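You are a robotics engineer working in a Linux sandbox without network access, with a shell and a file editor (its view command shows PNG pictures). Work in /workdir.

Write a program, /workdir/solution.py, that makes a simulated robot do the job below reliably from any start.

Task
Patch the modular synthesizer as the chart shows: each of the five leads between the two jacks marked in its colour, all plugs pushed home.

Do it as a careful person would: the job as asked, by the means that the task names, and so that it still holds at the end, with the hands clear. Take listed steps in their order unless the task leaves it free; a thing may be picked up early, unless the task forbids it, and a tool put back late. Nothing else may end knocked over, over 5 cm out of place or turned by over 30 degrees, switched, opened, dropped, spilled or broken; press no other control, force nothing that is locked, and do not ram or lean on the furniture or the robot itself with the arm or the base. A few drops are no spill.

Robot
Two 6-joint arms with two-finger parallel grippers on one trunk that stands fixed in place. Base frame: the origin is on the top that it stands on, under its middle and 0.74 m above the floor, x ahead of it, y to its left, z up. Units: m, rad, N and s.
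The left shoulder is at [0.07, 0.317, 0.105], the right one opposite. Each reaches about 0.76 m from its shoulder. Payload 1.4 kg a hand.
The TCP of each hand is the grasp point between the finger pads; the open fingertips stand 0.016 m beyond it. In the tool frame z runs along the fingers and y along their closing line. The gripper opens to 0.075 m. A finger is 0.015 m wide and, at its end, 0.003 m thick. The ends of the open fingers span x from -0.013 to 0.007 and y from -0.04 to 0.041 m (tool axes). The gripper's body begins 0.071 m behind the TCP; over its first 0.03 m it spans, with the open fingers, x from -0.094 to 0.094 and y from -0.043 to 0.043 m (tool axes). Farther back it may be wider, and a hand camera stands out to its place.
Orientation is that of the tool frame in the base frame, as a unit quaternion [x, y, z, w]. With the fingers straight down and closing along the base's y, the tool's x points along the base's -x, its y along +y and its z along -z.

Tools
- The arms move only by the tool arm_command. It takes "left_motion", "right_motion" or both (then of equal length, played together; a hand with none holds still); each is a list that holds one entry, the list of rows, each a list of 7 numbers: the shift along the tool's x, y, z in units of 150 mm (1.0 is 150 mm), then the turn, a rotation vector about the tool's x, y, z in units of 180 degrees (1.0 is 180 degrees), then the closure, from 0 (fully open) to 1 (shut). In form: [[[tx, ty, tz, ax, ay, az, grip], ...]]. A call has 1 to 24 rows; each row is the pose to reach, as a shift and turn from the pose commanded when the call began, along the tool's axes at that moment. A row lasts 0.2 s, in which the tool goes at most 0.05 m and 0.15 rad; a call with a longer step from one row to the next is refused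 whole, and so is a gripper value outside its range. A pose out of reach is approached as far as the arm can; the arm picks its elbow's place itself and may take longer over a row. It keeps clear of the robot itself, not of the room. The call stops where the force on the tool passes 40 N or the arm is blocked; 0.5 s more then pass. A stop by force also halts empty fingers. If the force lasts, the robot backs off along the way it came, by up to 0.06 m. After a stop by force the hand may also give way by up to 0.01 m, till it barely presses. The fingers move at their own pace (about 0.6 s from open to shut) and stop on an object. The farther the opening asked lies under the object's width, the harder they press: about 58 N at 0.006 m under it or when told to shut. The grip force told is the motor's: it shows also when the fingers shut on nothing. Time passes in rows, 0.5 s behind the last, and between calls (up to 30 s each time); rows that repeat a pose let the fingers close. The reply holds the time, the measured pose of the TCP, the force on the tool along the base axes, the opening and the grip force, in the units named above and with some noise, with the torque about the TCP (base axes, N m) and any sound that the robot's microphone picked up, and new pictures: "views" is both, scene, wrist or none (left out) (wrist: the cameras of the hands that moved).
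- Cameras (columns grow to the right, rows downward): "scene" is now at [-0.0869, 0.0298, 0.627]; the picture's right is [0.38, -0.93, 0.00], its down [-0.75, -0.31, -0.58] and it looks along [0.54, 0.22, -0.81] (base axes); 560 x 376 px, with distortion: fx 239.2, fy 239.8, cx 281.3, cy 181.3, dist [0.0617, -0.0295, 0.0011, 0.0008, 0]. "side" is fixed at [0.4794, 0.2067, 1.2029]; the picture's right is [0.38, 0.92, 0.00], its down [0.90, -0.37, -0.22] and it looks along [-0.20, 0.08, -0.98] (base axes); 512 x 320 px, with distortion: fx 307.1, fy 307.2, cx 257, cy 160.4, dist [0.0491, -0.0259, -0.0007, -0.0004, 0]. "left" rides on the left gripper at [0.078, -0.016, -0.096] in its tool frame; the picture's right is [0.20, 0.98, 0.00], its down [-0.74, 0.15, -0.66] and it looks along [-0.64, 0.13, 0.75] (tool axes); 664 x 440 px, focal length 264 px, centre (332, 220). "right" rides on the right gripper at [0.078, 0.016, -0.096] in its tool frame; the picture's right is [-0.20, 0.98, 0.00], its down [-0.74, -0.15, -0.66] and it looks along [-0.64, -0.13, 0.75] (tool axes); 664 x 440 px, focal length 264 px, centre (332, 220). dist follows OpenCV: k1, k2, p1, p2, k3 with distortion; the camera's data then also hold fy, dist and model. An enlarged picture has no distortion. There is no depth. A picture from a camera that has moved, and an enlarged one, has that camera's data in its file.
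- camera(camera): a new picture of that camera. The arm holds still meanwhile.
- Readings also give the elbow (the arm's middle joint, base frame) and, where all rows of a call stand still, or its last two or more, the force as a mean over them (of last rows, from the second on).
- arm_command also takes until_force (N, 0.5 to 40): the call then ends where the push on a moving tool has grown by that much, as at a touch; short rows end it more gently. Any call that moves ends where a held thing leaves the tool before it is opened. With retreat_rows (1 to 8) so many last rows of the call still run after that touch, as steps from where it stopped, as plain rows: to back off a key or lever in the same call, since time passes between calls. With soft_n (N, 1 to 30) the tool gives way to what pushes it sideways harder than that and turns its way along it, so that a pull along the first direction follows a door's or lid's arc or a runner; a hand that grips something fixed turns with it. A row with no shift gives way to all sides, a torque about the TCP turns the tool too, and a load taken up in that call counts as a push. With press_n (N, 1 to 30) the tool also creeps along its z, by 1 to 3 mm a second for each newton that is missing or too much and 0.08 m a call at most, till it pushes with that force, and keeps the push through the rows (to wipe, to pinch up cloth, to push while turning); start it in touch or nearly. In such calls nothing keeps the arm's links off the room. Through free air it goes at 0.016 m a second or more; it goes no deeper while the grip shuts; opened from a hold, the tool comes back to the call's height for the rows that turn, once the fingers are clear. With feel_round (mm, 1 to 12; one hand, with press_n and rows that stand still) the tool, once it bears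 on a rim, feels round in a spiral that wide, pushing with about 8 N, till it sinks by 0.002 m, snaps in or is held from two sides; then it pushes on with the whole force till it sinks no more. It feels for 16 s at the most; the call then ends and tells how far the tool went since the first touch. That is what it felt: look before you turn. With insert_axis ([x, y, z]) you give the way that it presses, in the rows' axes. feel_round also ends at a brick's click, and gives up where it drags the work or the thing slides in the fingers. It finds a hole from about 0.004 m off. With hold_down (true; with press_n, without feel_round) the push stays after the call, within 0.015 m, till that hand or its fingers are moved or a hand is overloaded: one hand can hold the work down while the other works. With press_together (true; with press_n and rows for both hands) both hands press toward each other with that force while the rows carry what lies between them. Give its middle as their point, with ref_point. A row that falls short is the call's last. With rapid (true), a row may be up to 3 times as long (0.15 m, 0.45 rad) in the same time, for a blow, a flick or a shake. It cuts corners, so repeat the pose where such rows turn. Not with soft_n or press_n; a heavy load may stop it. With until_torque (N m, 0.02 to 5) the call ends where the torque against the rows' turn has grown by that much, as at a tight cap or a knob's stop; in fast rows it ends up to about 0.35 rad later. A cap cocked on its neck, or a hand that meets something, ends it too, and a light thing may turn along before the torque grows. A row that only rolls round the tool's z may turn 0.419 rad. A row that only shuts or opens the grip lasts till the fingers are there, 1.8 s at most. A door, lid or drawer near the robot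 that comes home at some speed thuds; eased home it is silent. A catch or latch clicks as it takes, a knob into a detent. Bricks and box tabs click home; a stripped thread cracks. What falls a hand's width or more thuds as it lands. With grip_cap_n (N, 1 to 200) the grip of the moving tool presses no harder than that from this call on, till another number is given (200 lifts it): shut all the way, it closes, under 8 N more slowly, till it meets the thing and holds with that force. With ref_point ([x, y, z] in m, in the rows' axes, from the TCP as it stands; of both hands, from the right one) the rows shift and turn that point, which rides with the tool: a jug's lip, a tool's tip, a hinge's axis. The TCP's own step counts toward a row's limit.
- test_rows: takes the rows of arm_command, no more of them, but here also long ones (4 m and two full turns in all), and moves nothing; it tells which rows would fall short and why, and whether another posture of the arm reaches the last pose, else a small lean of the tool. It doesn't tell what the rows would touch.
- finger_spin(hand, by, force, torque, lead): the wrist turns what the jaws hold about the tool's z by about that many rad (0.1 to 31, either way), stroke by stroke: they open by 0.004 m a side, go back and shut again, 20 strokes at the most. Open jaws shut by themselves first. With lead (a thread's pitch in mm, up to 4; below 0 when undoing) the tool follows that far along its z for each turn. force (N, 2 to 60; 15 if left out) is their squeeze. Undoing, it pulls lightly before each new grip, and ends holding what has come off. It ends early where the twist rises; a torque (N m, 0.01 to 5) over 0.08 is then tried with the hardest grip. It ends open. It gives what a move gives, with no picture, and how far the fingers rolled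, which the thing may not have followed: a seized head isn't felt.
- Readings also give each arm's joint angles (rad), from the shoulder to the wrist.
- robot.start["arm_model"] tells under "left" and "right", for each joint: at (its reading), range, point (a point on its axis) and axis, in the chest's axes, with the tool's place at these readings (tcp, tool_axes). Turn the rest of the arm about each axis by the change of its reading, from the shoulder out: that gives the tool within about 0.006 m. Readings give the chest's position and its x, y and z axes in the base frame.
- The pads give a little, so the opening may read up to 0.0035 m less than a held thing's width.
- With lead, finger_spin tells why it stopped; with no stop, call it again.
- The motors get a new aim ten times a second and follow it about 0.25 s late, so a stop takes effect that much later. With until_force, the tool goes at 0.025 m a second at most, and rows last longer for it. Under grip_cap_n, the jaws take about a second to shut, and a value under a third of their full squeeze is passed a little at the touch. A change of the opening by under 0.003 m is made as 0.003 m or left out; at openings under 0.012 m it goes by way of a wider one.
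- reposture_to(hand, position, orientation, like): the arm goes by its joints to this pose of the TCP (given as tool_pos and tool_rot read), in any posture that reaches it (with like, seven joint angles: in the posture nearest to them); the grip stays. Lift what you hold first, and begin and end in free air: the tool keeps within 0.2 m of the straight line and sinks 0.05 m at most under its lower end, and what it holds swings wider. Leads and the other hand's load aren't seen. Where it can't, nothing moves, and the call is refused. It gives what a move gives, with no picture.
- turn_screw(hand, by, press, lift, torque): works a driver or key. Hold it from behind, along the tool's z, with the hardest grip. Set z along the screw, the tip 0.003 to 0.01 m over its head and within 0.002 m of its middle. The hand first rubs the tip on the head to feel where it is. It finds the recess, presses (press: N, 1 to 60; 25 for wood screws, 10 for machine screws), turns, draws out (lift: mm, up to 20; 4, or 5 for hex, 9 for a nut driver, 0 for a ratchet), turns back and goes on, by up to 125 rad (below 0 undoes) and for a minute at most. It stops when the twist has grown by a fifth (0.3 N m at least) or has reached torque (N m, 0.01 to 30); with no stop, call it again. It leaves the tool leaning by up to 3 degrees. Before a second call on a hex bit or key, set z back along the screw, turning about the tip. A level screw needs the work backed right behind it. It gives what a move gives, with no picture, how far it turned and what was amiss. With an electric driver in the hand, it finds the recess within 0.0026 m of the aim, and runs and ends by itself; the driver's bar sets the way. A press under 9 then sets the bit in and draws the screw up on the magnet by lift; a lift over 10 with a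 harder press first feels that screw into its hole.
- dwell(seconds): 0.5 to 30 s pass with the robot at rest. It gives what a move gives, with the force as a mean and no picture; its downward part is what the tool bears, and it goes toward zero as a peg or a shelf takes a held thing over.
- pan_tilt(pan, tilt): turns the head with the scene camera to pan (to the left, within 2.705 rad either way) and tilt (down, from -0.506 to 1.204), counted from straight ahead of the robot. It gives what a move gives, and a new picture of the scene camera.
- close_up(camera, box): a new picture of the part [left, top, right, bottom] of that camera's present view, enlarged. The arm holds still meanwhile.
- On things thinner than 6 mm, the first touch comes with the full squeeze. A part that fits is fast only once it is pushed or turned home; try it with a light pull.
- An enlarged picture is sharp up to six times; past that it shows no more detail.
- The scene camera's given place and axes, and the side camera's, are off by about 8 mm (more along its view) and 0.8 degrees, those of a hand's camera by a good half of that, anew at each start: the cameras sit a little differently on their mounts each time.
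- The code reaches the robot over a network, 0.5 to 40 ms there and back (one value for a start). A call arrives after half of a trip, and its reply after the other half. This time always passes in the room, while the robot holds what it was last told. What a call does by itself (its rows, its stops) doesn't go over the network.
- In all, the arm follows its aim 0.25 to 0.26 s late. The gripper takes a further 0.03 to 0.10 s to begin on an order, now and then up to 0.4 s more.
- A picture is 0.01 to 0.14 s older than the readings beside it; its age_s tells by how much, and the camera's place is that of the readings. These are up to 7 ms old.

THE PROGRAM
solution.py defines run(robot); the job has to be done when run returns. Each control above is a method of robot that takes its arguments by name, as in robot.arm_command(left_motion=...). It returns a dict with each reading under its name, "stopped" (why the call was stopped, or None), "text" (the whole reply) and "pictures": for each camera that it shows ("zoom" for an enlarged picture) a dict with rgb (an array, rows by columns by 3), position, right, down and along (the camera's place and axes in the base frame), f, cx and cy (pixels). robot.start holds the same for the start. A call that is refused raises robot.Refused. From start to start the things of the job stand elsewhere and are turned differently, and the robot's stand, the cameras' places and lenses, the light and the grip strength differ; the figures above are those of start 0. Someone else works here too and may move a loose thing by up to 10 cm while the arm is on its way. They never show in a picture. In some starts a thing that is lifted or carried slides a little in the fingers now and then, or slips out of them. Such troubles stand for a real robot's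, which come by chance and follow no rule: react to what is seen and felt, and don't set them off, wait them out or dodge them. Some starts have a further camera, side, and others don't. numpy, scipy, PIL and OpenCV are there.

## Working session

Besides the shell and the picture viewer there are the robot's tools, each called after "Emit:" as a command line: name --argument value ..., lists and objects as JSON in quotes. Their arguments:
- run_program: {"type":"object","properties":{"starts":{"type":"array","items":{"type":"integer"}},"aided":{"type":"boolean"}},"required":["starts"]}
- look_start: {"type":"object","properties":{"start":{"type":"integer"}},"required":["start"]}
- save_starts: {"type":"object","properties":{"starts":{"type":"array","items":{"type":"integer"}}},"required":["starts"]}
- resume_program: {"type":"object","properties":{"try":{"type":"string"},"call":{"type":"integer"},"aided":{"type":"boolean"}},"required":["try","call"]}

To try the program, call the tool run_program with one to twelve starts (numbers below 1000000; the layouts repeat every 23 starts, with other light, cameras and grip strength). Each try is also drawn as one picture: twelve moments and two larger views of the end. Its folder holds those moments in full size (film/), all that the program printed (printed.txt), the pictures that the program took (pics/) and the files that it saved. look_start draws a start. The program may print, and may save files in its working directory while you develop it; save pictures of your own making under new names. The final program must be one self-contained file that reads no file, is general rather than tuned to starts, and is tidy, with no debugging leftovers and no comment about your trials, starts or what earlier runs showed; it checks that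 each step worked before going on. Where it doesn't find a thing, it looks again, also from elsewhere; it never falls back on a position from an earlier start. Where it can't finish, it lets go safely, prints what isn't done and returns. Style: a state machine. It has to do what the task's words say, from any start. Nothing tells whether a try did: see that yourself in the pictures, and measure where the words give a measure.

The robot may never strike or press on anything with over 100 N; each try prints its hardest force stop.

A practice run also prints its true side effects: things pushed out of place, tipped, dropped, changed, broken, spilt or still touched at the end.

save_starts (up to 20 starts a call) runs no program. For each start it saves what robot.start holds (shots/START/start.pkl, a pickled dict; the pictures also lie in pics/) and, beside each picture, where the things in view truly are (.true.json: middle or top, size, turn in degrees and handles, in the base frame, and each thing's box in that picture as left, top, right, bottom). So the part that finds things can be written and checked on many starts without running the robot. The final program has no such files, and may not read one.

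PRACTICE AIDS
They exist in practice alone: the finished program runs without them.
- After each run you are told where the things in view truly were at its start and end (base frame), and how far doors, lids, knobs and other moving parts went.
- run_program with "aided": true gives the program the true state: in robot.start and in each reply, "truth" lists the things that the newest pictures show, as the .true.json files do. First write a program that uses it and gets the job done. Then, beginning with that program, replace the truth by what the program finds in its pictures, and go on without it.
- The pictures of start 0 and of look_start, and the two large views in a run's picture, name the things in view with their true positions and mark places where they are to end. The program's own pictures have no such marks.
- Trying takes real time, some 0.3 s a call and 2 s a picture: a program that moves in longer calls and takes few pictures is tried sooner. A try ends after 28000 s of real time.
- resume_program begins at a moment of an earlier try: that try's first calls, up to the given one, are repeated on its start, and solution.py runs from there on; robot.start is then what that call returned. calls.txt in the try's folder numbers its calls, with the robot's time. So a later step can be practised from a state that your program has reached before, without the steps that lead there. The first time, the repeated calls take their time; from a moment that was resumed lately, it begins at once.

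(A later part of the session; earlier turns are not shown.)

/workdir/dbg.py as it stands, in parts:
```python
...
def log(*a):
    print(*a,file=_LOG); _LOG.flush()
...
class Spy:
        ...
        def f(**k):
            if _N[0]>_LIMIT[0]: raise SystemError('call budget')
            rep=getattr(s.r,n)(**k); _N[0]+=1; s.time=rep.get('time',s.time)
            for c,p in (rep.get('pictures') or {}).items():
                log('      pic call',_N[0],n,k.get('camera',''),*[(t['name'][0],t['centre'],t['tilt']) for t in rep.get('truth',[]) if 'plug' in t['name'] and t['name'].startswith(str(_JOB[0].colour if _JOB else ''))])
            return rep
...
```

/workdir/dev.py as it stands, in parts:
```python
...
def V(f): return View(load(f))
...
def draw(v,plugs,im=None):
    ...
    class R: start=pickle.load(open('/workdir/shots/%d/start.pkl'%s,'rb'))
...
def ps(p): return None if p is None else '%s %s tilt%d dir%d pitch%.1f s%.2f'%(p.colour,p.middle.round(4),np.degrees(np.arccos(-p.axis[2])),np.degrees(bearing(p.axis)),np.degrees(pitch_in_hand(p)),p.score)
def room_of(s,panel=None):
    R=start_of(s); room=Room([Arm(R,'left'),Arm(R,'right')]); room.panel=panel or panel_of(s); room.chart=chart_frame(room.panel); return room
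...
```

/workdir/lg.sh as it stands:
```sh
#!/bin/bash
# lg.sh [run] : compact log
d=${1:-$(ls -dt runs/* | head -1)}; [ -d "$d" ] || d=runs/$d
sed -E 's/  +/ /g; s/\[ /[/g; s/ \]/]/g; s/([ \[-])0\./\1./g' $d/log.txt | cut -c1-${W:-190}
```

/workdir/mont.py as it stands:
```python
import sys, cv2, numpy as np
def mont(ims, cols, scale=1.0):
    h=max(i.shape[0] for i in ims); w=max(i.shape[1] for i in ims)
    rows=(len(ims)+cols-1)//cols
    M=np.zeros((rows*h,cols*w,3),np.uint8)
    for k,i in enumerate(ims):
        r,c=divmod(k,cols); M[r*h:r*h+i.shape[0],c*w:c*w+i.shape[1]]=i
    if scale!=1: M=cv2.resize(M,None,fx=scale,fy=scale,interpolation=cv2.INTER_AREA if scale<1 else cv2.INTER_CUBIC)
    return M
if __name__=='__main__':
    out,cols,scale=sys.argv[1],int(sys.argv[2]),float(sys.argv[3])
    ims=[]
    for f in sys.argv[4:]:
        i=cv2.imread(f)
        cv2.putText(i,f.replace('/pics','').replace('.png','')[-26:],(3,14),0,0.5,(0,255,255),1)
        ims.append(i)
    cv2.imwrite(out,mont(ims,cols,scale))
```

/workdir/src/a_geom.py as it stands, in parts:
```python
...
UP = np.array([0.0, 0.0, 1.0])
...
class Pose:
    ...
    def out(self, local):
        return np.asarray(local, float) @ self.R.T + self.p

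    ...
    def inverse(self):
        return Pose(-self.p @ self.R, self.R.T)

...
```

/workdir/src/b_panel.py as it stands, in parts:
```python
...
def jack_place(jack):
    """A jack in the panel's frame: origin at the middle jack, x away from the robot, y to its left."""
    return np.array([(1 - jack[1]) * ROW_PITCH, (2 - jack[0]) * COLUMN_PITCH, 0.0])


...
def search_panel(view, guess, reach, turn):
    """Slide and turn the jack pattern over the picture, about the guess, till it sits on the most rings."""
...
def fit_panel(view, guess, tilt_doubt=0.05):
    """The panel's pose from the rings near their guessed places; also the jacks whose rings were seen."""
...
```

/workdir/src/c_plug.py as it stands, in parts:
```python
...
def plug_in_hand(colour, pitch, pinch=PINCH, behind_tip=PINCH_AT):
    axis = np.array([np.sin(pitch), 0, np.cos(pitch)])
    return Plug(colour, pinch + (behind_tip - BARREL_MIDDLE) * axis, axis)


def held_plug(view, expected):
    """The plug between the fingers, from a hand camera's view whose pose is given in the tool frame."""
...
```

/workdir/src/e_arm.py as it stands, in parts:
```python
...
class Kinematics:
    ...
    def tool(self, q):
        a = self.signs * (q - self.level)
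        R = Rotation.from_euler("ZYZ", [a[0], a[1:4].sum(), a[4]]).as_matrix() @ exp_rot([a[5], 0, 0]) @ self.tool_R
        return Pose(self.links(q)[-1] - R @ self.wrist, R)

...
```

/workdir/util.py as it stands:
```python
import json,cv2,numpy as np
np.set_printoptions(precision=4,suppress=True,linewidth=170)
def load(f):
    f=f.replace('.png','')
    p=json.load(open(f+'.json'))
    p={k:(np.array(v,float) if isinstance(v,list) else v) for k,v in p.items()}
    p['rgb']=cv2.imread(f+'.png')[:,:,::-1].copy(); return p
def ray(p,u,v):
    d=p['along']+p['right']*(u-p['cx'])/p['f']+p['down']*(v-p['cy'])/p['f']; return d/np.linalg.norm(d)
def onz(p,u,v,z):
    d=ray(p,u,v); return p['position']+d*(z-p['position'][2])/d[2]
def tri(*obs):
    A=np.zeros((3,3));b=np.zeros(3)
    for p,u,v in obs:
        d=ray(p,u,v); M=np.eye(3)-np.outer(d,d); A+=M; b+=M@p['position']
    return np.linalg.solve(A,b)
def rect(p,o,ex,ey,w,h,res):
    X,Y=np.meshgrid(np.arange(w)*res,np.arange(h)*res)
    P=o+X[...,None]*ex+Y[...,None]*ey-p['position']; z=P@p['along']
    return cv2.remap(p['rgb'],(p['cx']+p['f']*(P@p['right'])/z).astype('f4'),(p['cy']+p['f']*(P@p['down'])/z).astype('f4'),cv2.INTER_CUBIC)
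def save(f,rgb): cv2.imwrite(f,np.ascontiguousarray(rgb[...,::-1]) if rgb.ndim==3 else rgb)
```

```bash
cd /workdir; W=170 ./lg.sh 020_start0 | grep -v "route\|pic call" | sed -E 's/ F \[[^]]*\]//' | tail -n +8 | head -150
```

```text
 grip ('left', True, 'yellow [.2605 -.1362 .007] ax[. 1. .07] dir89 pitch0 s0.92', array([-. , -.14, -.99]), 89)
== approach yellow call 4 t7
 l t23.7 p [.262 -.126 .082] z [.02 -.19 -.98] f90 err [1.5 .1 1.3] o .0333 .1
 loose ['yellow [.2988 -.1494 .0098] ax[.1 1. .02] dir84 pitch76 s0.96', 'yellow [.2603 -.147 .007] ax[.11 .99 -.02] dir83 pitch100 s0.95']
 grip ('left', True, 'yellow [.2603 -.147 .007] ax[.11 .99 -.02] dir83 pitch100 s0.95', array([-.02, -.14, -.99]), 83)
 l t25.2 p [.262 -.142 .04] z [-.01 -.14 -.99] f83 err [.8 1.2 1.6] o .0333 .1
 loose ['yellow [.2585 -.1476 .0068] ax[.11 .99 -.02] dir83 pitch101 s0.96', 'yellow [.2973 -.1512 .0084] ax[.12 .99 -.03] dir82 pitch103 s0.73']
 grip ('left', True, 'yellow [.2585 -.1476 .0068] ax[.11 .99 -.02] dir83 pitch101 s0.96', array([-.02, -.14, -.99]), 83)
 l t26.4 p [.259 -.143 .038] z [-.01 -.14 -.99] f83 err [.1 .6 -.1] o .0333 .0
 l t27.2 p [.259 -.143 .039] z [-.02 -.14 -.99] f83 err [.5 .9 .6] o .0333 .0
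== take yellow call 12 t27
 l t28.5 p [.26 -.147 .019] z [-.02 -.14 -.99] f83 err [1.2 .9 6.4] o .033 .1
 l t29.2 p [.26 -.147 .019] z [-.02 -.14 -.99] f83 err [1. .2 2.7] o .0333 .1
 l t30.6 p [.26 -.148 .019] z [-.02 -.14 -.99] f83 err [1.4 -.7 2.7] o .0126 58.1
 l t32.1 p [.258 -.139 .078] z [. -.18 -.98] f83 err [-1.8 -1.3 -3.] o .0123 57.9
== choose_jack yellow call 16 t32
== turn_plug yellow call 16 t32
 held yellow [.0002 .0011 .0133] ax[.99 .01 -.11] dir0 pitch96 s0.86 tip [.0474 .0015 .0079]
 pivot (array([.242, .152, .031]), 'push', 88, 'slant', 66, array([-30., .]), 'L0.051', 'cord .00')
 l t38.6 p [.238 .092 .06] z [-.02 -.49 -.87] f88 err [-1.2 .2 -.3] o .0123 58.7
 l t39.9 p [.238 .092 .06] z [-.02 -.5 -.87] f88 err [-1.3 .6 -.2] o .0132 7.0
 l t41.7 p [.24 .109 .062] z [-.02 -.53 -.85] f87 err [-.7 -8.6 1.7] o .0134 5.2
 l t45.4 p [.242 .145 .093] z [-.01 -.03 -1.] f88 err [.3 -7.6 -.8] o .0134 3.9
 l t46.4 p [.242 .147 .093] z [-.01 -.03 -1.] f87 err [.8 -10.7 -.7] o .0134 4.9
 l t47.1 p [.243 .149 .093] z [-. -.04 -1.] f87 err [1.1 -12.1 -.7] o .0134 4.8
 l t48.0 p [.243 .149 .093] z [-. -.04 -1.] f87 err [1.2 -12. -.8] o .0123 58.3
 l t49.3 p [.238 .109 .093] z [-.01 -. -1.] f87 err [-2. .5 -.6] o .0123 58.1
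== turn_plug yellow call 26 t49
 held yellow [-.0056 .0004 .0162] ax[.04 . 1.] dir2 pitch2 s0.79 tip [-.0036 .0005 .0637]
== carry yellow call 27 t49
 stance (2, 1) r0.150 [('0.05', 111), ('0.08', 118), ('0.10', 125)]
 l t54.1 p [.205 .326 .184] z [.27 -.05 -.96] f110 err [-.7 -1.4 -2.5] o .0123 58.1
 l t55.3 p [.206 .328 .146] z [.02 -.04 -1.] f111 err [-.2 1.1 -.2] o .0123 57.6
 held yellow [-.0057 .0005 .0164] ax[.05 . 1.] dir3 pitch2 s0.68 tip [-.0035 .0007 .0639]
 panel [.2076 .3174 .063] [-.3 -.3 -5.9] 11
== align yellow call 31 t55
 l t56.5 p [.206 .321 .135] z [.01 -.05 -1.] f112 err [-.1 .4 .3] o .0123 57.6
 tip [-.2 -.8 11.5] tilt [-.4 -.2] k0.980
 l t57.2 p [.205 .322 .13] z [.02 -.05 -1.] f112 err [-.6 .6 -.] o .0123 58.2
 tip [-.5 .1 6.7] tilt [-. -.] k0.980
 l t57.9 p [.205 .322 .13] z [.02 -.05 -1.] f111 err [-1. .4 .9] o .0123 57.8
 tip [-.4 -.3 6.] tilt [-. .] k0.980
 panel [.2079 .3168 .0628] [-.3 -.3 -6.2] 11
 tip [-.7 .3 6.2] tilt [-.1 .] k0.980
 l t59.0 p [.206 .321 .128] z [.02 -.05 -1.] f111 err [-1.2 .2 1.2] o .0123 57.9
 tip [-.1 -.2 4.2] tilt [.1 .1] k0.980
 panel [.2078 .3163 .0628] [-.3 -.2 -6.2] 11
 tip [-.1 .4 4.2] tilt [.1 .] k0.980
== enter yellow call 37 t59
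 l t60.9 p [.204 .322 .116] z [.02 -.04 -1.] f112 err [-3.3 1.8 6.2] o .0123 58.1
 panel [.2081 .3166 .0623] [-.3 -.3 -6.2] 11
 tip [-2.4 1.6 -6.5] tilt [-. .5] k0.980
 l t62.3 p [.203 .322 .112] z [.01 -.04 -1.] f112 err [.8 7. 9.7] o .0123 57.9
 l t63.6 p [.203 .323 .113] z [.01 -.04 -1.] f112 err [-3.1 3.1 -.8] o .0123 57.6
== regrip yellow call 41 t64
 l t64.5 p [.204 .322 .113] z [-. -.04 -1.] f112 err [-2.6 1.8 -1.2] o .0244 .2
 l t65.3 p [.208 .32 .118] z [.01 -.01 -1.] f111 err [-.8 1. -1.] o .0244 .0
 l t66.1 p [.206 .32 .118] z [. -.01 -1.] f112 err [-1.3 .3 -.8] o .0244 .0
 l t67.4 p [.206 .32 .118] z [. -. -1.] f112 err [-1.2 -.2 -.7] o .0126 57.7
== press yellow call 46 t67
 l t68.7 p [.205 .318 .114] z [-. -.01 -1.] f112 err [2. 5.2 9.8] o .0126 58.1
 l t69.9 p [.205 .319 .108] z [-.01 -.01 -1.] f112 err [4.4 9. 11.4] o .0126 58.3
 l t70.9 p [.205 .319 .103] z [-.01 -.01 -1.] f112 err [4.5 9.6 12.4] o .0126 57.8 heard: snap
 l t72.0 p [.204 .318 .102] z [-.01 -.01 -1.] f112 err [6.9 11.6 20.8] o .0126 57.9
 l t74.1 p [.204 .32 .104] z [-. -. -1.] f112 err [-1.6 1.3 -2.1] o .0126 57.8
== check yellow call 51 t74
 l t75.1 p [.204 .319 .104] z [-. -. -1.] f112 err [-1.6 1.2 -2.] o .0286 .1
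 panel [.2071 .317 .0629] [-.5 -.1 -6.1] 9
 standing (2, 1) rise .0011 s0.67
== withdraw yellow call 53 t75
 l t77.7 p [.207 .318 .214] z [.4 -.06 -.91] f109 err [.9 -.7 -1.6] o .0286 .1
== choose_lead yellow call 55 t78
== search yellow call 55 t78
 loose ['yellow [.3433 .1039 .0094] ax[.81 -.56 -.17] dir-34 pitch101 s0.94']
 grip ('left', True, 'yellow [.3433 .1039 .0094] ax[.81 -.56 -.17] dir-34 pitch101 s0.94', array([.58, .01, -.82]), 147)
== approach yellow call 56 t78
 l t86.2 p [.294 .105 .07] z [.57 .02 -.82] f147 err [-.2 -1.6 -.4] o .0336 .1
 loose ['yellow [.3321 .0988 .0135] ax[.81 -.54 -.24] dir-33 pitch106 s0.65']
 grip ('left', True, 'yellow [.3321 .0988 .0135] ax[.81 -.54 -.24] dir-33 pitch106 s0.65', array([.3 , -.06, -.95]), 140)
 l t88.5 p [.317 .105 .043] z [.3 -.06 -.95] f140 err [-1.2 .6 1.4] o .0336 .0
 loose ['yellow [.3403 .0982 .0094] ax[.77 -.62 -.17] dir-39 pitch102 s0.89']
 grip ('left', True, 'yellow [.3403 .0982 .0094] ax[.77 -.62 -.17] dir-39 pitch102 s0.89', array([.42, -.07, -.9]), 149)
 l t90.1 p [.322 .104 .037] z [.42 -.07 -.91] f149 err [.1 . -.4] o .0336 .0
 l t90.8 p [.322 .104 .038] z [.42 -.07 -.9] f149 err [.2 -.1 -.4] o .0336 .0
== take yellow call 63 t91
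 l t92.1 p [.332 .103 .02] z [.43 -.07 -.9] f149 err [-.4 .9 5.5] o .0333 .1
 l t92.9 p [.332 .102 .02] z [.43 -.07 -.9] f149 err [-.6 -.4 4.4] o .0333 .0
 l t94.2 p [.332 .1 .019] z [.42 -.08 -.9] f149 err [-.3 -1.9 3.2] o .0126 58.4
 l t95.7 p [.305 .108 .074] z [.41 -.07 -.91] f149 err [1.2 .9 -2.7] o .0123 58.0
== choose_jack yellow call 67 t96
== turn_plug yellow call 67 t96
 held yellow [-.0045 .0007 .014] ax[-.85 .01 .53] dir179 pitch-58 s0.78 tip [-.0449 .0014 .039]
 pivot (array([.282, .146, .031]), 'push', 70, 'slant', 48, array([-10., 11.]), 'L0.047', 'cord .29')
 l t99.8 p [.263 .092 .074] z [-.06 -.16 -.99] f-110 err [.3 .4 -.3] o .0123 58.2
 l t101.1 p [.262 .093 .073] z [-.06 -.16 -.99] f-109 err [-.5 1. -1.2] o .0134 6.0
 l t102.9 p [.269 .11 .076] z [-.07 -.19 -.98] f-110 err [-2.2 -6.8 1.8] o .0134 5.7
 l t106.6 p [.279 .135 .089] z [.06 .15 -.99] f-110 err [-1.1 -5.5 .3] o .0132 5.2
 l t107.6 p [.28 .137 .089] z [.06 .14 -.99] f-110 err [-2. -9.8 .8] o .0132 5.1
 l t108.3 p [.281 .139 .089] z [.05 .13 -.99] f-110 err [-2.2 -10.7 1.] o .0132 5.2
 l t109.0 p [.282 .14 .09] z [.05 .13 -.99] f-110 err [-2.5 -12.1 1.3] o .0132 4.4
 l t109.9 p [.282 .14 .09] z [.05 .13 -.99] f-110 err [-2.5 -12.1 1.2] o .0123 58.4
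 l t111.3 p [.263 .098 .088] z [.06 .18 -.98] f-109 err [-1.4 -.8 -.3] o .0123 57.9
== turn_plug yellow call 77 t111
 held yellow [.005 .0007 .0175] ax[.1 .01 1.] dir8 pitch5 s1.00 tip [.0095 .0013 .0648]
== carry yellow call 78 t111
 stance (1, 2) r0.134 [('0.05', -72), ('0.08', -79), ('0.09', -58)]
 l t120.2 p [.164 .386 .19] z [.15 .3 -.94] f-69 err [.5 -.8 1.7] o .0123 58.5
 l t121.4 p [.166 .385 .15] z [-.01 .1 -.99] f-71 err [1.8 -1.5 1.9] o .0123 57.7
 held yellow [.004 .0009 .0192] ax[.11 .01 .99] dir5 pitch6 s0.98 tip [.0093 .0014 .0664]
 panel [.1959 .3112 .063] [-.3 .6 -6.2] 7
== align yellow call 83 t121
 l t122.5 p [.158 .382 .138] z [-.04 .1 -.99] f-72 err [1.2 -1. 2.2] o .0123 57.6
 tip [-.8 -.1 11.4] tilt [-.2 -.5] k0.980
 l t123.2 p [.158 .382 .133] z [-.03 .1 -.99] f-71 err [.5 -.6 1.6] o .0123 57.9
 tip [-.6 .4 6.4] tilt [.1 .] k0.980
 l t124.0 p [.159 .382 .131] z [-.03 .11 -.99] f-71 err [.9 -.5 .7] o .0123 58.2
 tip [.7 .3 4.1] tilt [.3 .1] k0.980
 panel [.196 .3108 .0631] [-.3 .6 -6.1] 7
 tip [.5 .7 4.] tilt [.3 .1] k0.980
 l t124.8 p [.159 .381 .131] z [-.04 .1 -.99] f-72 err [.9 -.6 .1] o .0123 58.3
 tip [-.1 -.7 3.5] tilt [-.1 -.5] k0.980
 l t125.6 p [.159 .381 .131] z [-.04 .11 -.99] f-72 err [.8 -.5 .1] o .0123 57.8
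 tip [-.3 .6 3.9] tilt [-.2 .4] k0.980
 panel [.196 .3111 .0629] [-.1 .7 -6.1] 7
 tip [-.2 .4 3.9] tilt [-.1 .2] k0.980
== enter yellow call 90 t126
 l t127.5 p [.159 .38 .12] z [-.03 .11 -.99] f-72 err [.7 -1.2 4.7] o .0123 57.7
 panel [.1963 .3108 .0627] [-.2 .6 -6.1] 7
 tip [-.1 -.1 -7.] tilt [.2 .5] k0.980
 l t128.8 p [.158 .381 .114] z [-.04 .1 -.99] f-72 err [7.3 .3 7.1] o .0123 57.6
 l t130.1 p [.159 .381 .115] z [-.04 .1 -.99] f-71 err [1.5 -.1 -.5] o .0123 58.1
== regrip yellow call 94 t130
 l t131.0 p [.158 .382 .115] z [-.04 .1 -.99] f-71 err [1.1 .1 -.5] o .0241 .1
 l t132.2 p [.156 .382 .116] z [-.01 .01 -1.] f-79 err [-1.7 .6 .1] o .0241 .0
 l t133.0 p [.16 .382 .115] z [-.02 -. -1.] f-80 err [-1.1 .3 .1] o .0241 .1
 l t134.3 p [.16 .382 .115] z [-.02 -.01 -1.] f-80 err [-.7 .5 .3] o .0123 57.5
== press yellow call 99 t134
 l t135.6 p [.16 .383 .113] z [-.02 . -1.] f-80 err [3. -4.7 11.5] o .0123 57.5
 l t136.6 p [.159 .383 .112] z [-.02 . -1.] f-80 err [5.2 -7.9 14.5] o .0123 57.7
 l t137.5 p [.159 .383 .11] z [-.03 -. -1.] f-80 err [7.7 -10.6 18.3] o .0123 57.9
 l t138.6 p [.159 .383 .103] z [-.03 -. -1.] f-80 err [10.2 -13.1 18.8] o .0123 58.3
 l t139.5 p [.158 .383 .099] z [-.03 -. -1.] f-80 err [10.3 -12.2 21.4] o .0123 58.0 heard: snap
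 l t140.3 p [.158 .383 .098] z [-.03 -. -1.] f-80 err [9.8 -12.6 23.5] o .0123 57.9
 l t142.6 p [.159 .382 .101] z [-.02 -. -1.] f-80 err [-.6 -.5 -1.5] o .0123 58.4
== check yellow call 106 t143
 l t143.5 p [.159 .382 .101] z [-.02 -. -1.] f-80 err [-.5 -.5 -1.5] o .0283 .0
 panel [.1959 .3111 .0638] [-.3 .3 -6.] 5
 standing (1, 2) rise .0001 s0.87
== withdraw yellow call 108 t144
 l t145.8 p [.16 .382 .213] z [.25 .35 -.9] f-77 err [.1 -.1 -.3] o .0283 .0
```

```bash
cd /workdir && cat > lg.sh <<'E'
#!/bin/bash
# lg.sh [run] : compact log
d=${1:-$(ls -dt runs/* | head -1)}; [ -d "$d" ] || d=runs/$d
sed -E 's/  +/ /g; s/\[ /[/g; s/ \]/]/g; s/([ \[-])0\./\1./g; s/ F \[[^]]*\]//; s/array\(//g; s/ ax\[[^]]*\]//g' $d/log.txt | tr -d "'" | cut -c1-${W:-150}
E
./lg.sh 020_start2 | grep -v "pic call" | awk '/^==/{st=$2} !(st=="align" || st=="approach" || st=="survey") || /^==/' | head -130
```

```text
== survey None call 0 t0
== choose_lead None call 4 t9
== search yellow call 4 t9
 loose [yellow [.247 -.1781 .0086] dir59 pitch77 s0.99, yellow [.2809 -.2008 .0074] dir56 pitch87 s0.99]
 grip (left, True, yellow [.247 -.1781 .0086] dir59 pitch77 s0.99, [.24, -.14, -.96]), 59)
== approach yellow call 6 t11
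== take yellow call 15 t33
 l t34.5 p [.249 -.18 .023] z [.03 -.2 -.98] f53 err [-1.1 .7 9.9] o .0337 .2
 l t35.3 p [.25 -.179 .024] z [.03 -.2 -.98] f53 err [-. -.2 4.7] o .0337 .0
 l t36.6 p [.25 -.18 .024] z [.03 -.2 -.98] f53 err [-.3 -.5 4.7] o .0126 52.8
HITCH stopped in row 5 (left hand): the held thing left the tool; the commanded pose is now the measured one
== recover yellow call 19 t38
 l t39.3 p [.248 -.168 .085] z [.04 -.2 -.98] f53 err [-.4 -.2 .1] o .0329 .1
 l t41.0 p [.248 -.168 .161] z [.1 -.38 -.92] f52 err [.3 . -3.7] o .0329 .0
== choose_lead yellow call 21 t41
== search yellow call 21 t41
 loose [yellow [.281 -.2005 .0078] dir59 pitch80 s0.98, yellow [.2523 -.1692 .0086] dir57 pitch76 s0.98]
 grip (left, True, yellow [.2523 -.1692 .0086] dir57 pitch76 s0.98, [.12, -.08, -.99]), 57)
== approach yellow call 22 t41
== take yellow call 28 t47
 l t48.4 p [.255 -.168 .022] z [.11 -.08 -.99] f52 err [-3.5 .8 9.3] o .0329 .4
 l t49.1 p [.255 -.168 .023] z [.11 -.08 -.99] f52 err [-2.7 .3 3.6] o .0329 .1
 l t50.5 p [.255 -.17 .022] z [.11 -.08 -.99] f52 err [-2.3 -.9 2.9] o .0126 53.0
 l t52.0 p [.25 -.166 .08] z [.13 -.18 -.97] f52 err [1.7 -.8 -3.6] o .0126 52.4
== choose_jack yellow call 32 t52
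== turn_plug yellow call 32 t52
 held yellow [-.002 .003 .0115] dir0 pitch87 s0.91 tip [.0455 .003 .014]
 pivot ([.246, .032, .031]), push, 88, slant, 57, [-30., .]), L0.049, cord .00)
 route 19 gap .022 top .09
 l t56.7 p [.241 -.023 .061] z [-.01 -.49 -.87] f88 err [-1.5 .9 -2.9] o .0126 53.0
 l t57.4 p [.242 -.022 .061] z [-.02 -.49 -.87] f89 err [-1.2 1.4 -3.2] o .0133 6.1
 l t58.7 p [.243 .003 .063] z [-.02 -.49 -.87] f89 err [.3 .3 -1.7] o .0133 5.5
 l t62.5 p [.244 .023 .089] z [. -.05 -1.] f88 err [.7 -10.3 .4] o .0133 4.9
 l t63.2 p [.245 .024 .089] z [. -.05 -1.] f88 err [1.2 -12.4 .2] o .0133 4.8
 l t64.2 p [.245 .024 .089] z [. -.05 -1.] f88 err [1. -12.3 .1] o .0126 52.6
 l t65.5 p [.241 -.01 .088] z [-.01 -.01 -1.] f89 err [-1.9 .1 -1.3] o .0126 53.3
== turn_plug yellow call 40 t66
 held yellow [-.0051 .0028 .013] dir0 pitch23 s0.80 tip [.0138 .0028 .0566]
 pivot ([.246, .032, .031]), push, 88, slant, 23, [., 6.]), L0.046, cord .00)
 route 1 gap .022 top .08
 l t66.5 p [.241 -.005 .081] z [-.02 . -1.] f89 err [-2.5 -.6 -3.2] o .0126 52.9
 l t67.8 p [.242 -.005 .082] z [-.01 . -1.] f88 err [-1.5 -.6 -3.1] o .0133 5.5
 l t69.1 p [.241 .02 .083] z [-.01 -. -1.] f88 err [-2.4 -1.9 -1.5] o .0133 5.4
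 l t71.7 p [.243 .022 .087] z [-. .04 -1.] f88 err [-.5 -11.2 -1.4] o .0133 5.5
 l t72.4 p [.244 .023 .086] z [-. .05 -1.] f88 err [-.2 -13.2 -1.9] o .0133 4.7
 l t73.3 p [.244 .023 .086] z [. .05 -1.] f88 err [-.1 -13.1 -2.3] o .0126 53.1
 l t74.7 p [.241 -.011 .088] z [-.01 .09 -1.] f88 err [-2.2 . -.7] o .0126 53.1
== turn_plug yellow call 48 t75
 held yellow [-.0048 .0024 .0122] dir1 pitch18 s0.79 tip [.0099 .0028 .0573]
== carry yellow call 49 t75
 stance (2, 1) r0.178 [(0.00, 98), (0.02, 91), (0.03, 105)]
 route 17 gap .032 top .19
 l t79.0 p [.207 .209 .181] z [.04 -.3 -.95] f98 err [.1 .5 -.2] o .0126 52.4
 l t80.2 p [.206 .21 .141] z [.03 -.3 -.95] f98 err [-.6 .8 -.1] o .0126 53.3
 held yellow [-.0039 .0023 .0106] dir0 pitch18 s0.75 tip [.011 .0025 .0558]
 panel [.2147 .2036 .0658] [-1.5 1. -2.8] 10
== align yellow call 53 t80
== enter yellow call 59 t84
 l t85.7 p [.213 .21 .115] z [.03 -.34 -.94] f98 err [-.6 -. 6.] o .0126 52.5
 panel [.2151 .2045 .0657] [-1.5 .8 -2.8] 9
 tip [.3 -.3 -4.6] tilt [.4 -.5] k0.980
 l t86.6 p [.213 .21 .116] z [-. -.31 -.95] f98 err [-1.3 3.4 -13.9] o .0126 53.2
 panel [.2146 .2038 .0666] [-1.6 .9 -2.9] 8
== align yellow call 63 t87
== enter yellow call 73 t94
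 l t95.8 p [.226 .18 .097] z [.04 -.43 -.9] f96 err [-1.9 -24.9 15.4] o .0129 52.0
 panel [.2187 .2091 .0632] [-.3 .4 -2.7] 9
 tip [11.5 -34.6 -15.2] tilt [1.5 -6.9] k0.942
 l t97.5 p [.225 .202 .086] z [.01 -.32 -.95] f97 err [11.2 -13. 6.2] o .0122 52.7
 l t99.1 p [.226 .204 .086] z [.03 -.32 -.95] f97 err [-.4 -2.9 .3] o .0122 53.2
== regrip yellow call 77 t99
 l t99.8 p [.227 .205 .086] z [.03 -.32 -.95] f97 err [.4 -2.2 .3] o .0244 .0
 l t101.2 p [.216 .21 .1] z [.02 -.2 -.98] f97 err [-.9 -.7 -1.2] o .0244 .0
 l t102.0 p [.218 .209 .101] z [.02 -.21 -.98] f97 err [-.9 -.5 -1.4] o .0244 .1
 l t103.3 p [.218 .209 .101] z [.02 -.21 -.98] f97 err [-.9 -.5 -1.4] o .0 37.0
HITCH the plug has left the jack
== recover yellow call 82 t103
 l t104.2 p [.218 .209 .101] z [.02 -.21 -.98] f97 err [-.9 -.6 -1.4] o .0329 .0
 l t106.0 p [.218 .21 .181] z [.06 -.23 -.97] f96 err [-.2 .5 -1.2] o .0329 .1
== choose_lead yellow call 84 t106
== search yellow call 84 t106
 route 5 gap .100 top .22
 l t108.6 p [.233 .2 .219] z [.26 -.16 -.95] f149 err [-.5 .5 -1.2] o .0329 .0
 loose []
 grip False
 route 7 gap .119 top .22
 l t110.7 p [.258 .282 .22] z [.31 -.03 -.95] f174 err [-.9 -.7 -.5] o .0329 .0
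 loose []
 grip False
 loose [yellow [.2737 -.0487 .007] dir-35 pitch91 s0.99, yellow [.2332 .1975 .0732] dir99 pitch-81 s0.56]
 grip (left, True, yellow [.2737 -.0487 .007] dir-35 pitch91 s0.99, [.24, -.14, -.96]), 148)
== approach yellow call 89 t111
== take yellow call 95 t120
 l t121.5 p [.262 -.045 .019] z [.23 -.16 -.96] f147 err [-1.5 -1.6 6.6] o .0329 .0
 l t122.3 p [.262 -.045 .02] z [.23 -.16 -.96] f147 err [-1.1 -2.3 3.4] o .0329 .1
 l t123.6 p [.263 -.047 .02] z [.24 -.16 -.96] f147 err [-.3 -3.9 3.1] o .0126 53.4
 l t125.2 p [.249 -.034 .076] z [.22 -.15 -.96] f146 err [1.2 -.2 -3.] o .0126 52.7
== choose_jack yellow call 99 t125
== turn_plug yellow call 99 t125
 held yellow [-.0032 .0023 .0099] dir179 pitch-70 s0.86 tip [-.0479 .0027 .0259]
 pivot ([.286, .032, .031]), push, 52, slant, 60, [-10., 14.]), L0.038, cord .00)
 route 7 gap .012 top .07
 l t129.3 p [.251 -.016 .054] z [-.1 -.13 -.99] f-127 err [-.7 .3 -2.1] o .0126 52.9
 l t130.1 p [.251 -.015 .055] z [-.11 -.14 -.98] f-127 err [-.5 1.2 -1.2] o .0133 6.5
 l t131.4 p [.264 -.005 .061] z [-.12 -.17 -.98] f-127 err [-3.8 -9.4 4.3] o .0133 5.7
 l t135.2 p [.284 .018 .075] z [.15 .16 -.98] f-127 err [.6 -7.4 1.3] o .0133 4.6
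 l t136.1 p [.285 .02 .074] z [.15 .16 -.98] f-127 err [-2.2 -10.8 .4] o .0133 3.9
 l t136.8 p [.285 .021 .074] z [.14 .15 -.98] f-127 err [-3.9 -13. .6] o .0133 3.3
 l t137.8 p [.287 .021 .075] z [.14 .15 -.98] f-127 err [-2.4 -12.5 1.3] o .0122 53.1
 l t139.1 p [.255 -.01 .074] z [.14 .19 -.97] f-127 err [-2.2 -.9 .5] o .0122 53.2
== turn_plug yellow call 108 t139
 held yellow [.0054 .0022 .0145] dir-177 pitch-11 s0.60 tip [-.0039 .0018 .061]
 pivot ([.286, .032, .031]), push, 52, slant, 21, [10., 20.]), L0.039, cord .00)
 route 2 gap .014 top .08
 l t140.5 p [.267 .006 .08] z [.1 .14 -.98] f-127 err [-1.9 -.5 -2.1] o .0122 53.3
 l t141.8 p [.266 .007 .081] z [.1 .14 -.98] f-127 err [-2.6 .2 -1.7] o .0129 6.1
 l t143.6 p [.282 .023 .08] z [.1 .13 -.99] f-127 err [-2.3 -4.7 -1.9] o .0129 5.2
 l t146.6 p [.288 .026 .086] z [.2 .24 -.95] f-126 err [-.4 -7. -.1] o .0133 4.3
 l t147.6 p [.291 .028 .086] z [.2 .23 -.95] f-127 err [-1.9 -11.1 .1] o .0133 4.8
 l t148.3 p [.292 .029 .086] z [.2 .23 -.95] f-127 err [-2.8 -12.2 .5] o .0133 4.8
 l t149.1 p [.294 .03 .086] z [.2 .23 -.95] f-127 err [-2.7 -13.4 .7] o .0133 4.6
 l t150.0 p [.294 .03 .086] z [.2 .22 -.96] f-126 err [-2.2 -13.2 .6] o .0122 52.9
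 l t151.3 p [.261 -.003 .085] z [.19 .26 -.95] f-126 err [-1.1 -1.4 -.7] o .0122 53.1
== turn_plug yellow call 118 t151
 held yellow [.0076 .0024 .0164] dir0 pitch9 s0.98 tip [.0157 .0024 .0631]
== carry yellow call 119 t151
 stance (2, 1) r0.178 [(0.11, -107), (0.13, -114), (0.16, -121)]
 route 16 gap .038 top .19
 l t155.5 p [.213 .211 .181] z [.23 .08 -.97] f-106 err [-1.1 -.9 -1.7] o .0122 52.8
 l t156.6 p [.212 .212 .143] z [.06 .16 -.99] f-108 err [-1.2 -.2 .4] o .0122 53.4
```

View /workdir/runs/020_start2/film.png

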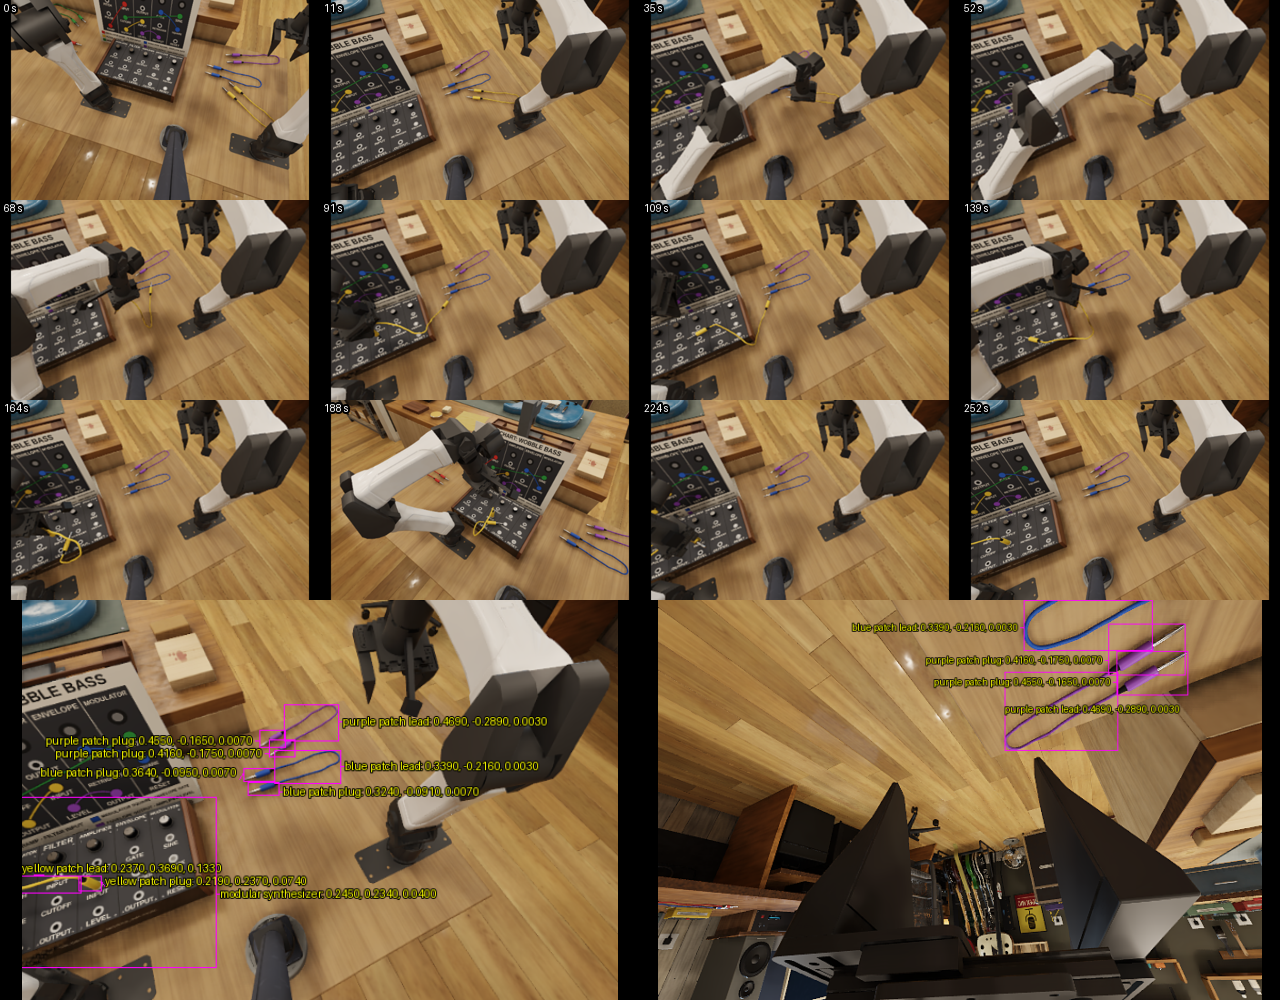

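```bash
cd /workdir && ./lg.sh 020_start2 | awk '/^== carry yellow call 119/{on=1} on' | grep -v "route\|pic call" | awk '/^==/{st=$2} !(st=="align" || st=="approach" || st=="survey"|| st=="take"|| st=="search") || /^==/' | head -90; for r in 020_start0 020_start2; do ./lg.sh $r | grep -A4 "^== enter" | grep "pic call\|tip"; done
```

```text
== carry yellow call 119 t151
 stance (2, 1) r0.178 [(0.11, -107), (0.13, -114), (0.16, -121)]
 l t155.5 p [.213 .211 .181] z [.23 .08 -.97] f-106 err [-1.1 -.9 -1.7] o .0122 52.8
 l t156.6 p [.212 .212 .143] z [.06 .16 -.99] f-108 err [-1.2 -.2 .4] o .0122 53.4
 held yellow [.0072 .0025 .0167] dir0 pitch9 s0.95 tip [.0147 .0026 .0636]
 panel [.2069 .2004 .0664] [-1.1 1.2 -2.5] 6
== align yellow call 123 t157
== enter yellow call 127 t159
 l t161.4 p [.21 .21 .128] z [.05 .12 -.99] f-108 err [-3.2 .6 24.4] o .0122 52.7
 panel [.2057 .2 .0632] [-.7 1.9 -2.7] 6
 tip [-.2 .1 8.8] tilt [1.9 -.8] k0.942
 l t162.5 p [.212 .206 .141] z [.02 .14 -.99] f-108 err [-.3 1.8 -2.1] o .0122 53.2
 panel [.2061 .1998 .0667] [-1.1 1.3 -2.6] 6
== align yellow call 131 t162
== enter yellow call 135 t165
 l t166.8 p [.211 .205 .123] z [.03 .14 -.99] f-108 err [-.5 1.5 2.3] o .0122 53.3
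 panel [.2069 .2 .0667] [-1.2 1.2 -2.6] 7
 tip [-.5 1.2 -9.2] tilt [.1 .4] k1.001
 l t168.3 p [.211 .206 .119] z [.03 .14 -.99] f-108 err [5.7 -5.3 10.9] o .0122 52.9
 l t169.6 p [.211 .205 .118] z [.02 .14 -.99] f-108 err [-.2 .4 -2.] o .0122 53.0
== regrip yellow call 139 t170
 l t170.6 p [.211 .204 .119] z [.03 .14 -.99] f-108 err [-.1 -.1 -1.2] o .0244 .0
 l t171.4 p [.212 .205 .118] z [.01 .08 -1.] f-108 err [-.4 .3 -.2] o .0244 .0
 l t172.1 p [.212 .204 .117] z [.01 .08 -1.] f-108 err [-.1 -.2 .4] o .0244 .1
 l t173.5 p [.212 .205 .117] z [.01 .08 -1.] f-108 err [-.2 .1 .4] o .0122 53.5
== press yellow call 144 t174
 l t175.0 p [.212 .205 .113] z [.01 .09 -1.] f-108 err [5.3 -8.2 11.4] o .0122 53.1
 l t176.2 p [.211 .206 .111] z [.01 .09 -1.] f-108 err [8.6 -13.1 17.3] o .0122 53.1
 l t177.3 p [.211 .206 .109] z [. .09 -1.] f-108 err [12.3 -17.8 22.1] o .0122 52.6
 l t178.4 p [.211 .207 .099] z [-.01 .11 -.99] f-108 err [16. -22.6 19.1] o .0122 53.0 heard: snap
 l t179.6 p [.21 .207 .097] z [-.01 .1 -.99] f-108 err [17. -23. 27.4] o .0122 52.8
 l t182.3 p [.211 .205 .101] z [.01 .09 -1.] f-108 err [.3 -1.6 -.7] o .0122 53.3
== check yellow call 150 t182
 l t183.6 p [.211 .205 .101] z [.01 .09 -1.] f-108 err [.5 -1.4 -.8] o .0281 .1
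 panel [.2069 .2004 .0673] [-1.2 1. -2.7] 7
 standing (2, 1) rise -.0003 s0.95
== withdraw yellow call 152 t184
 l t186.0 p [.211 .206 .209] z [.37 -.06 -.93] f-106 err [.4 .1 -2.3] o .0281 .0
== choose_lead yellow call 155 t188
== search yellow call 155 t188
== approach yellow call 157 t190
== approach yellow call 161 t200
== approach yellow call 164 t204
== approach yellow call 167 t208
== approach yellow call 170 t211
== take yellow call 176 t218
== choose_jack yellow call 181 t224
== turn_plug yellow call 181 t224
 held yellow [-.0074 .002 .0094] dir-179 pitch-72 s0.55 tip [-.0528 .0019 .0233]
 pivot ([.251, .371, .031]), push, -82, slant, 52, [-20., 7.]), L0.051, cord .30)
 l t228.8 p [.236 .426 .067] z [-.06 .3 -.95] f96 err [-4. -7.9 -3.9] o .0126 52.9
 l t230.0 p [.235 .426 .066] z [-.07 .3 -.95] f96 err [-5.3 -7.2 -4.7] o .0133 6.0
 l t231.9 p [.241 .41 .071] z [-.05 .34 -.94] f97 err [-2.5 2. .] o .0133 4.7
 l t235.6 p [.249 .382 .09] z [.02 -.1 -1.] f97 err [.6 4.1 .3] o .0133 5.3
 l t236.5 p [.25 .377 .09] z [.02 -.09 -1.] f98 err [1. 6.8 .4] o .0133 5.2
 l t237.5 p [.25 .375 .091] z [.02 -.07 -1.] f98 err [.1 10.3 1.2] o .0133 4.9
 l t238.2 p [.251 .373 .092] z [.02 -.07 -1.] f98 err [.3 11.3 1.5] o .0133 5.0
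 l t238.9 p [.251 .371 .092] z [.02 -.06 -1.] f98 err [.2 12.5 1.7] o .0133 4.6
 l t239.9 p [.251 .371 .092] z [.02 -.05 -1.] f98 err [.2 12.3 1.9] o .0122 53.0
 l t241.4 p [.239 .418 .087] z [-. -.12 -.99] f97 err [-3.2 -2.7 -2.8] o .0122 53.6
== turn_plug yellow call 192 t241
 held yellow [.0065 .0026 .0178] dir1 pitch16 s0.93 tip [.0202 .0029 .0633]
 pivot ([.251, .371, .031]), push, -91, slant, 26, [10., 13.]), L0.057, cord .26)
 l t250.2 p [.248 .41 .11] z [. -.23 -.97] f-91 err [-6.4 -13.1 20.4] o .0129 53.2
HITCH the arm did not get there
== recover yellow call 195 t250
 l t251.0 p [.248 .41 .11] z [. -.23 -.97] f-91 err [-6.5 -13.1 20.4] o .0129 53.1
 l t252.1 p [.248 .412 .133] z [-.02 -.22 -.97] f-91 err [-6.4 -11.7 2.8] o .0126 53.7
 pic call 39 camera left (y, [.204, .317, .091], 3) (y, [.348, .092, .008], 82)
 tip [-2.4 1.6 -6.5] tilt [-. .5] k0.980
 pic call 92 camera left (y, [.204, .318, .074], 0) (y, [.161, .382, .092], 2)
 tip [-.1 -.1 -7.] tilt [.2 .5] k0.980
 pic call 61 camera left (y, [.214, .202, .095], 5) (y, [.282, -.051, .008], 82)
 tip [.3 -.3 -4.6] tilt [.4 -.5] k0.980
 pic call 75 camera left (y, [.226, .177, .083], 66) (y, [.28, -.058, .007], 90)
 tip [11.5 -34.6 -15.2] tilt [1.5 -6.9] k0.942
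 pic call 129 camera left (y, [.182, .179, .073], 90) (y, [.213, .211, .103], 4)
 tip [-.2 .1 8.8] tilt [1.9 -.8] k0.942
 pic call 137 camera left (y, [.182, .179, .073], 90) (y, [.213, .206, .094], 2)
 tip [-.5 1.2 -9.2] tilt [.1 .4] k1.001
```

```bash
cd /workdir && cat > t8.py <<'E'
from dev import *
def pics(run):
    # map call number -> file
    fs=sorted(glob.glob('runs/%s/pics/*.json'%run)); return [f[:-5] for f in fs if 'true' not in f]
ims=[]
for run,s in (('020_start0',0),('020_start2',2)):
    print([f.split('/')[-1] for f in pics(run)])
E
python3 t8.py; head -5 runs/020_start0/calls.txt | cut -c1-150; cat runs/020_start0/pics/$(ls runs/020_start0/pics | grep left.json | head -1)
```

```text
['000_left', '000_right', '000_scene', '000_side', '004_zoom', '005_zoom', '011_zoom', '014_zoom', '022_zoom', '034_zoom', '038_zoom', '039_left', '043_left', '045_left', '048_left', '064_left', '067_zoom', '068_zoom', '072_zoom', '074_zoom', '083_zoom', '095_zoom', '100_zoom', '101_left', '106_left', '109_left', '111_left', '129_left', '131_zoom']
['000_left', '000_right', '000_scene', '000_side', '004_scene', '005_zoom', '006_scene', '007_zoom', '015_zoom', '017_zoom', '028_zoom', '030_zoom', '032_zoom', '041_zoom', '051_zoom', '061_zoom', '065_zoom', '066_left', '070_left', '072_left', '075_left', '077_left', '081_left', '090_left', '104_left', '106_left', '107_zoom', '110_zoom', '112_zoom', '120_zoom', '131_zoom', '142_zoom', '146_zoom', '147_left', '151_left', '153_left', '155_left', '160_left', '162_left', '179_left', '181_scene', '182_zoom', '183_scene', '184_zoom', '187_zoom', '191_zoom', '194_zoom', '197_zoom', '201_zoom', '203_zoom', '212_zoom', '224_zoom']
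1 3.8 s arm_command
2 6.8 s arm_command
3 6.8 s close_up
4 7.6 s close_up
5 14.3 s arm_command
{"position": [0.082, 0.5195, 0.2229], "right": [-0.2037, 0.979, 0.0101], "down": [0.7368, 0.1465, 0.6602], "along": [0.6448, 0.142, -0.751], "f": 263.5, "cx": 332.0, "cy": 220.0, "age_s": 0.114}
```

```bash
cd /workdir && cat > t8.py <<'E'
from dev import *
ims=[]
cases=[('020_start0',0,'038_zoom','048_left',(2,1),0.091,0),('020_start0',0,'100_zoom','111_left',(1,2),0.092,6),('020_start2',2,'065_zoom','075_left',(2,1),0.095,18),('020_start2',2,'146_zoom','162_left',(2,1),0.094,9)]
for run,s,z,f,jack,tz,p0 in cases:
    room=room_of(s); mount=room.arms[0].mount
    v=V('runs/%s/pics/%s'%(run,z)); v.pose=mount
    h=held_plug(v,plug_in_hand('yellow',np.radians(p0)))
    w=V('runs/%s/pics/%s'%(run,f)); tool=w.pose*mount.inverse()
    panel,seen=fit_panel(w,search_panel(w,room.panel,0.025,0.15),0.1)
    P=tool.inverse()*panel
    depth=0.030-(tz-0.074)
    ttip=P.out(jack_place(jack)-UP*depth); tmid=P.out(jack_place(jack)+UP*(0.0475-depth))
    w2=V('runs/%s/pics/%s'%(run,f)); w2.pose=mount; h2=held_plug(w2,h)
    print(z,ps(h),'\n   same pic',ps(h2),'\n   true mid',tmid,'pitch %.1f'%np.degrees(np.arctan2(-P.R[0,2],-P.R[2,2])),'tip',ttip,'model tip',h.tip,'dist ratio %.3f'%(np.linalg.norm(tmid-mount.p)/np.linalg.norm(h.middle-mount.p)),len(seen))
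    ims.append(draw(v,[h])[40:400,150:510])
    ims.append(cv2.resize(draw(w2,[h])[170:270,260:360],(360,360),interpolation=cv2.INTER_CUBIC))
save('v/a.png',mont(ims[::2]+ims[1::2],4))
E
python3 t8.py
```

```text
038_zoom yellow [-0.0057  0.0005  0.0164] tilt177 dir3 pitch2.6 s0.68 
   same pic yellow [-0.0075  0.0008  0.0178] tilt177 dir8 pitch2.8 s0.65 
   true mid [-0.0061  0.001   0.0194] pitch 2.1 tip [-0.0043  0.0009  0.0669] model tip [-0.0035  0.0007  0.0639] dist ratio 1.019 11
100_zoom yellow [0.004  0.0009 0.0192] tilt173 dir5 pitch6.3 s0.98 
   same pic yellow [0.0008 0.0016 0.0237] tilt170 dir-2 pitch9.3 s0.94 
   true mid [0.0046 0.0005 0.0206] pitch 6.8 tip [0.0102 0.0014 0.0677] model tip [0.0093 0.0014 0.0664] dist ratio 1.006 7
065_zoom yellow [-0.0039  0.0023  0.0107] tilt161 dir0 pitch18.3 s0.75 
   same pic yellow [-0.0064  0.0024  0.0139] tilt159 dir1 pitch21.0 s0.70 
   true mid [-0.002   0.0022  0.0121] pitch 18.7 tip [0.0132 0.0022 0.0571] model tip [0.011  0.0025 0.0558] dist ratio 1.000 9
146_zoom yellow [0.0053 0.0026 0.0154] tilt163 dir0 pitch16.3 s0.50 
   same pic yellow [0.006  0.0028 0.0183] tilt169 dir0 pitch10.4 s0.96 
   true mid [0.008  0.0025 0.0176] pitch 9.4 tip [0.0157 0.0027 0.0645] model tip [0.0187 0.0024 0.061 ] dist ratio 1.003 7
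```

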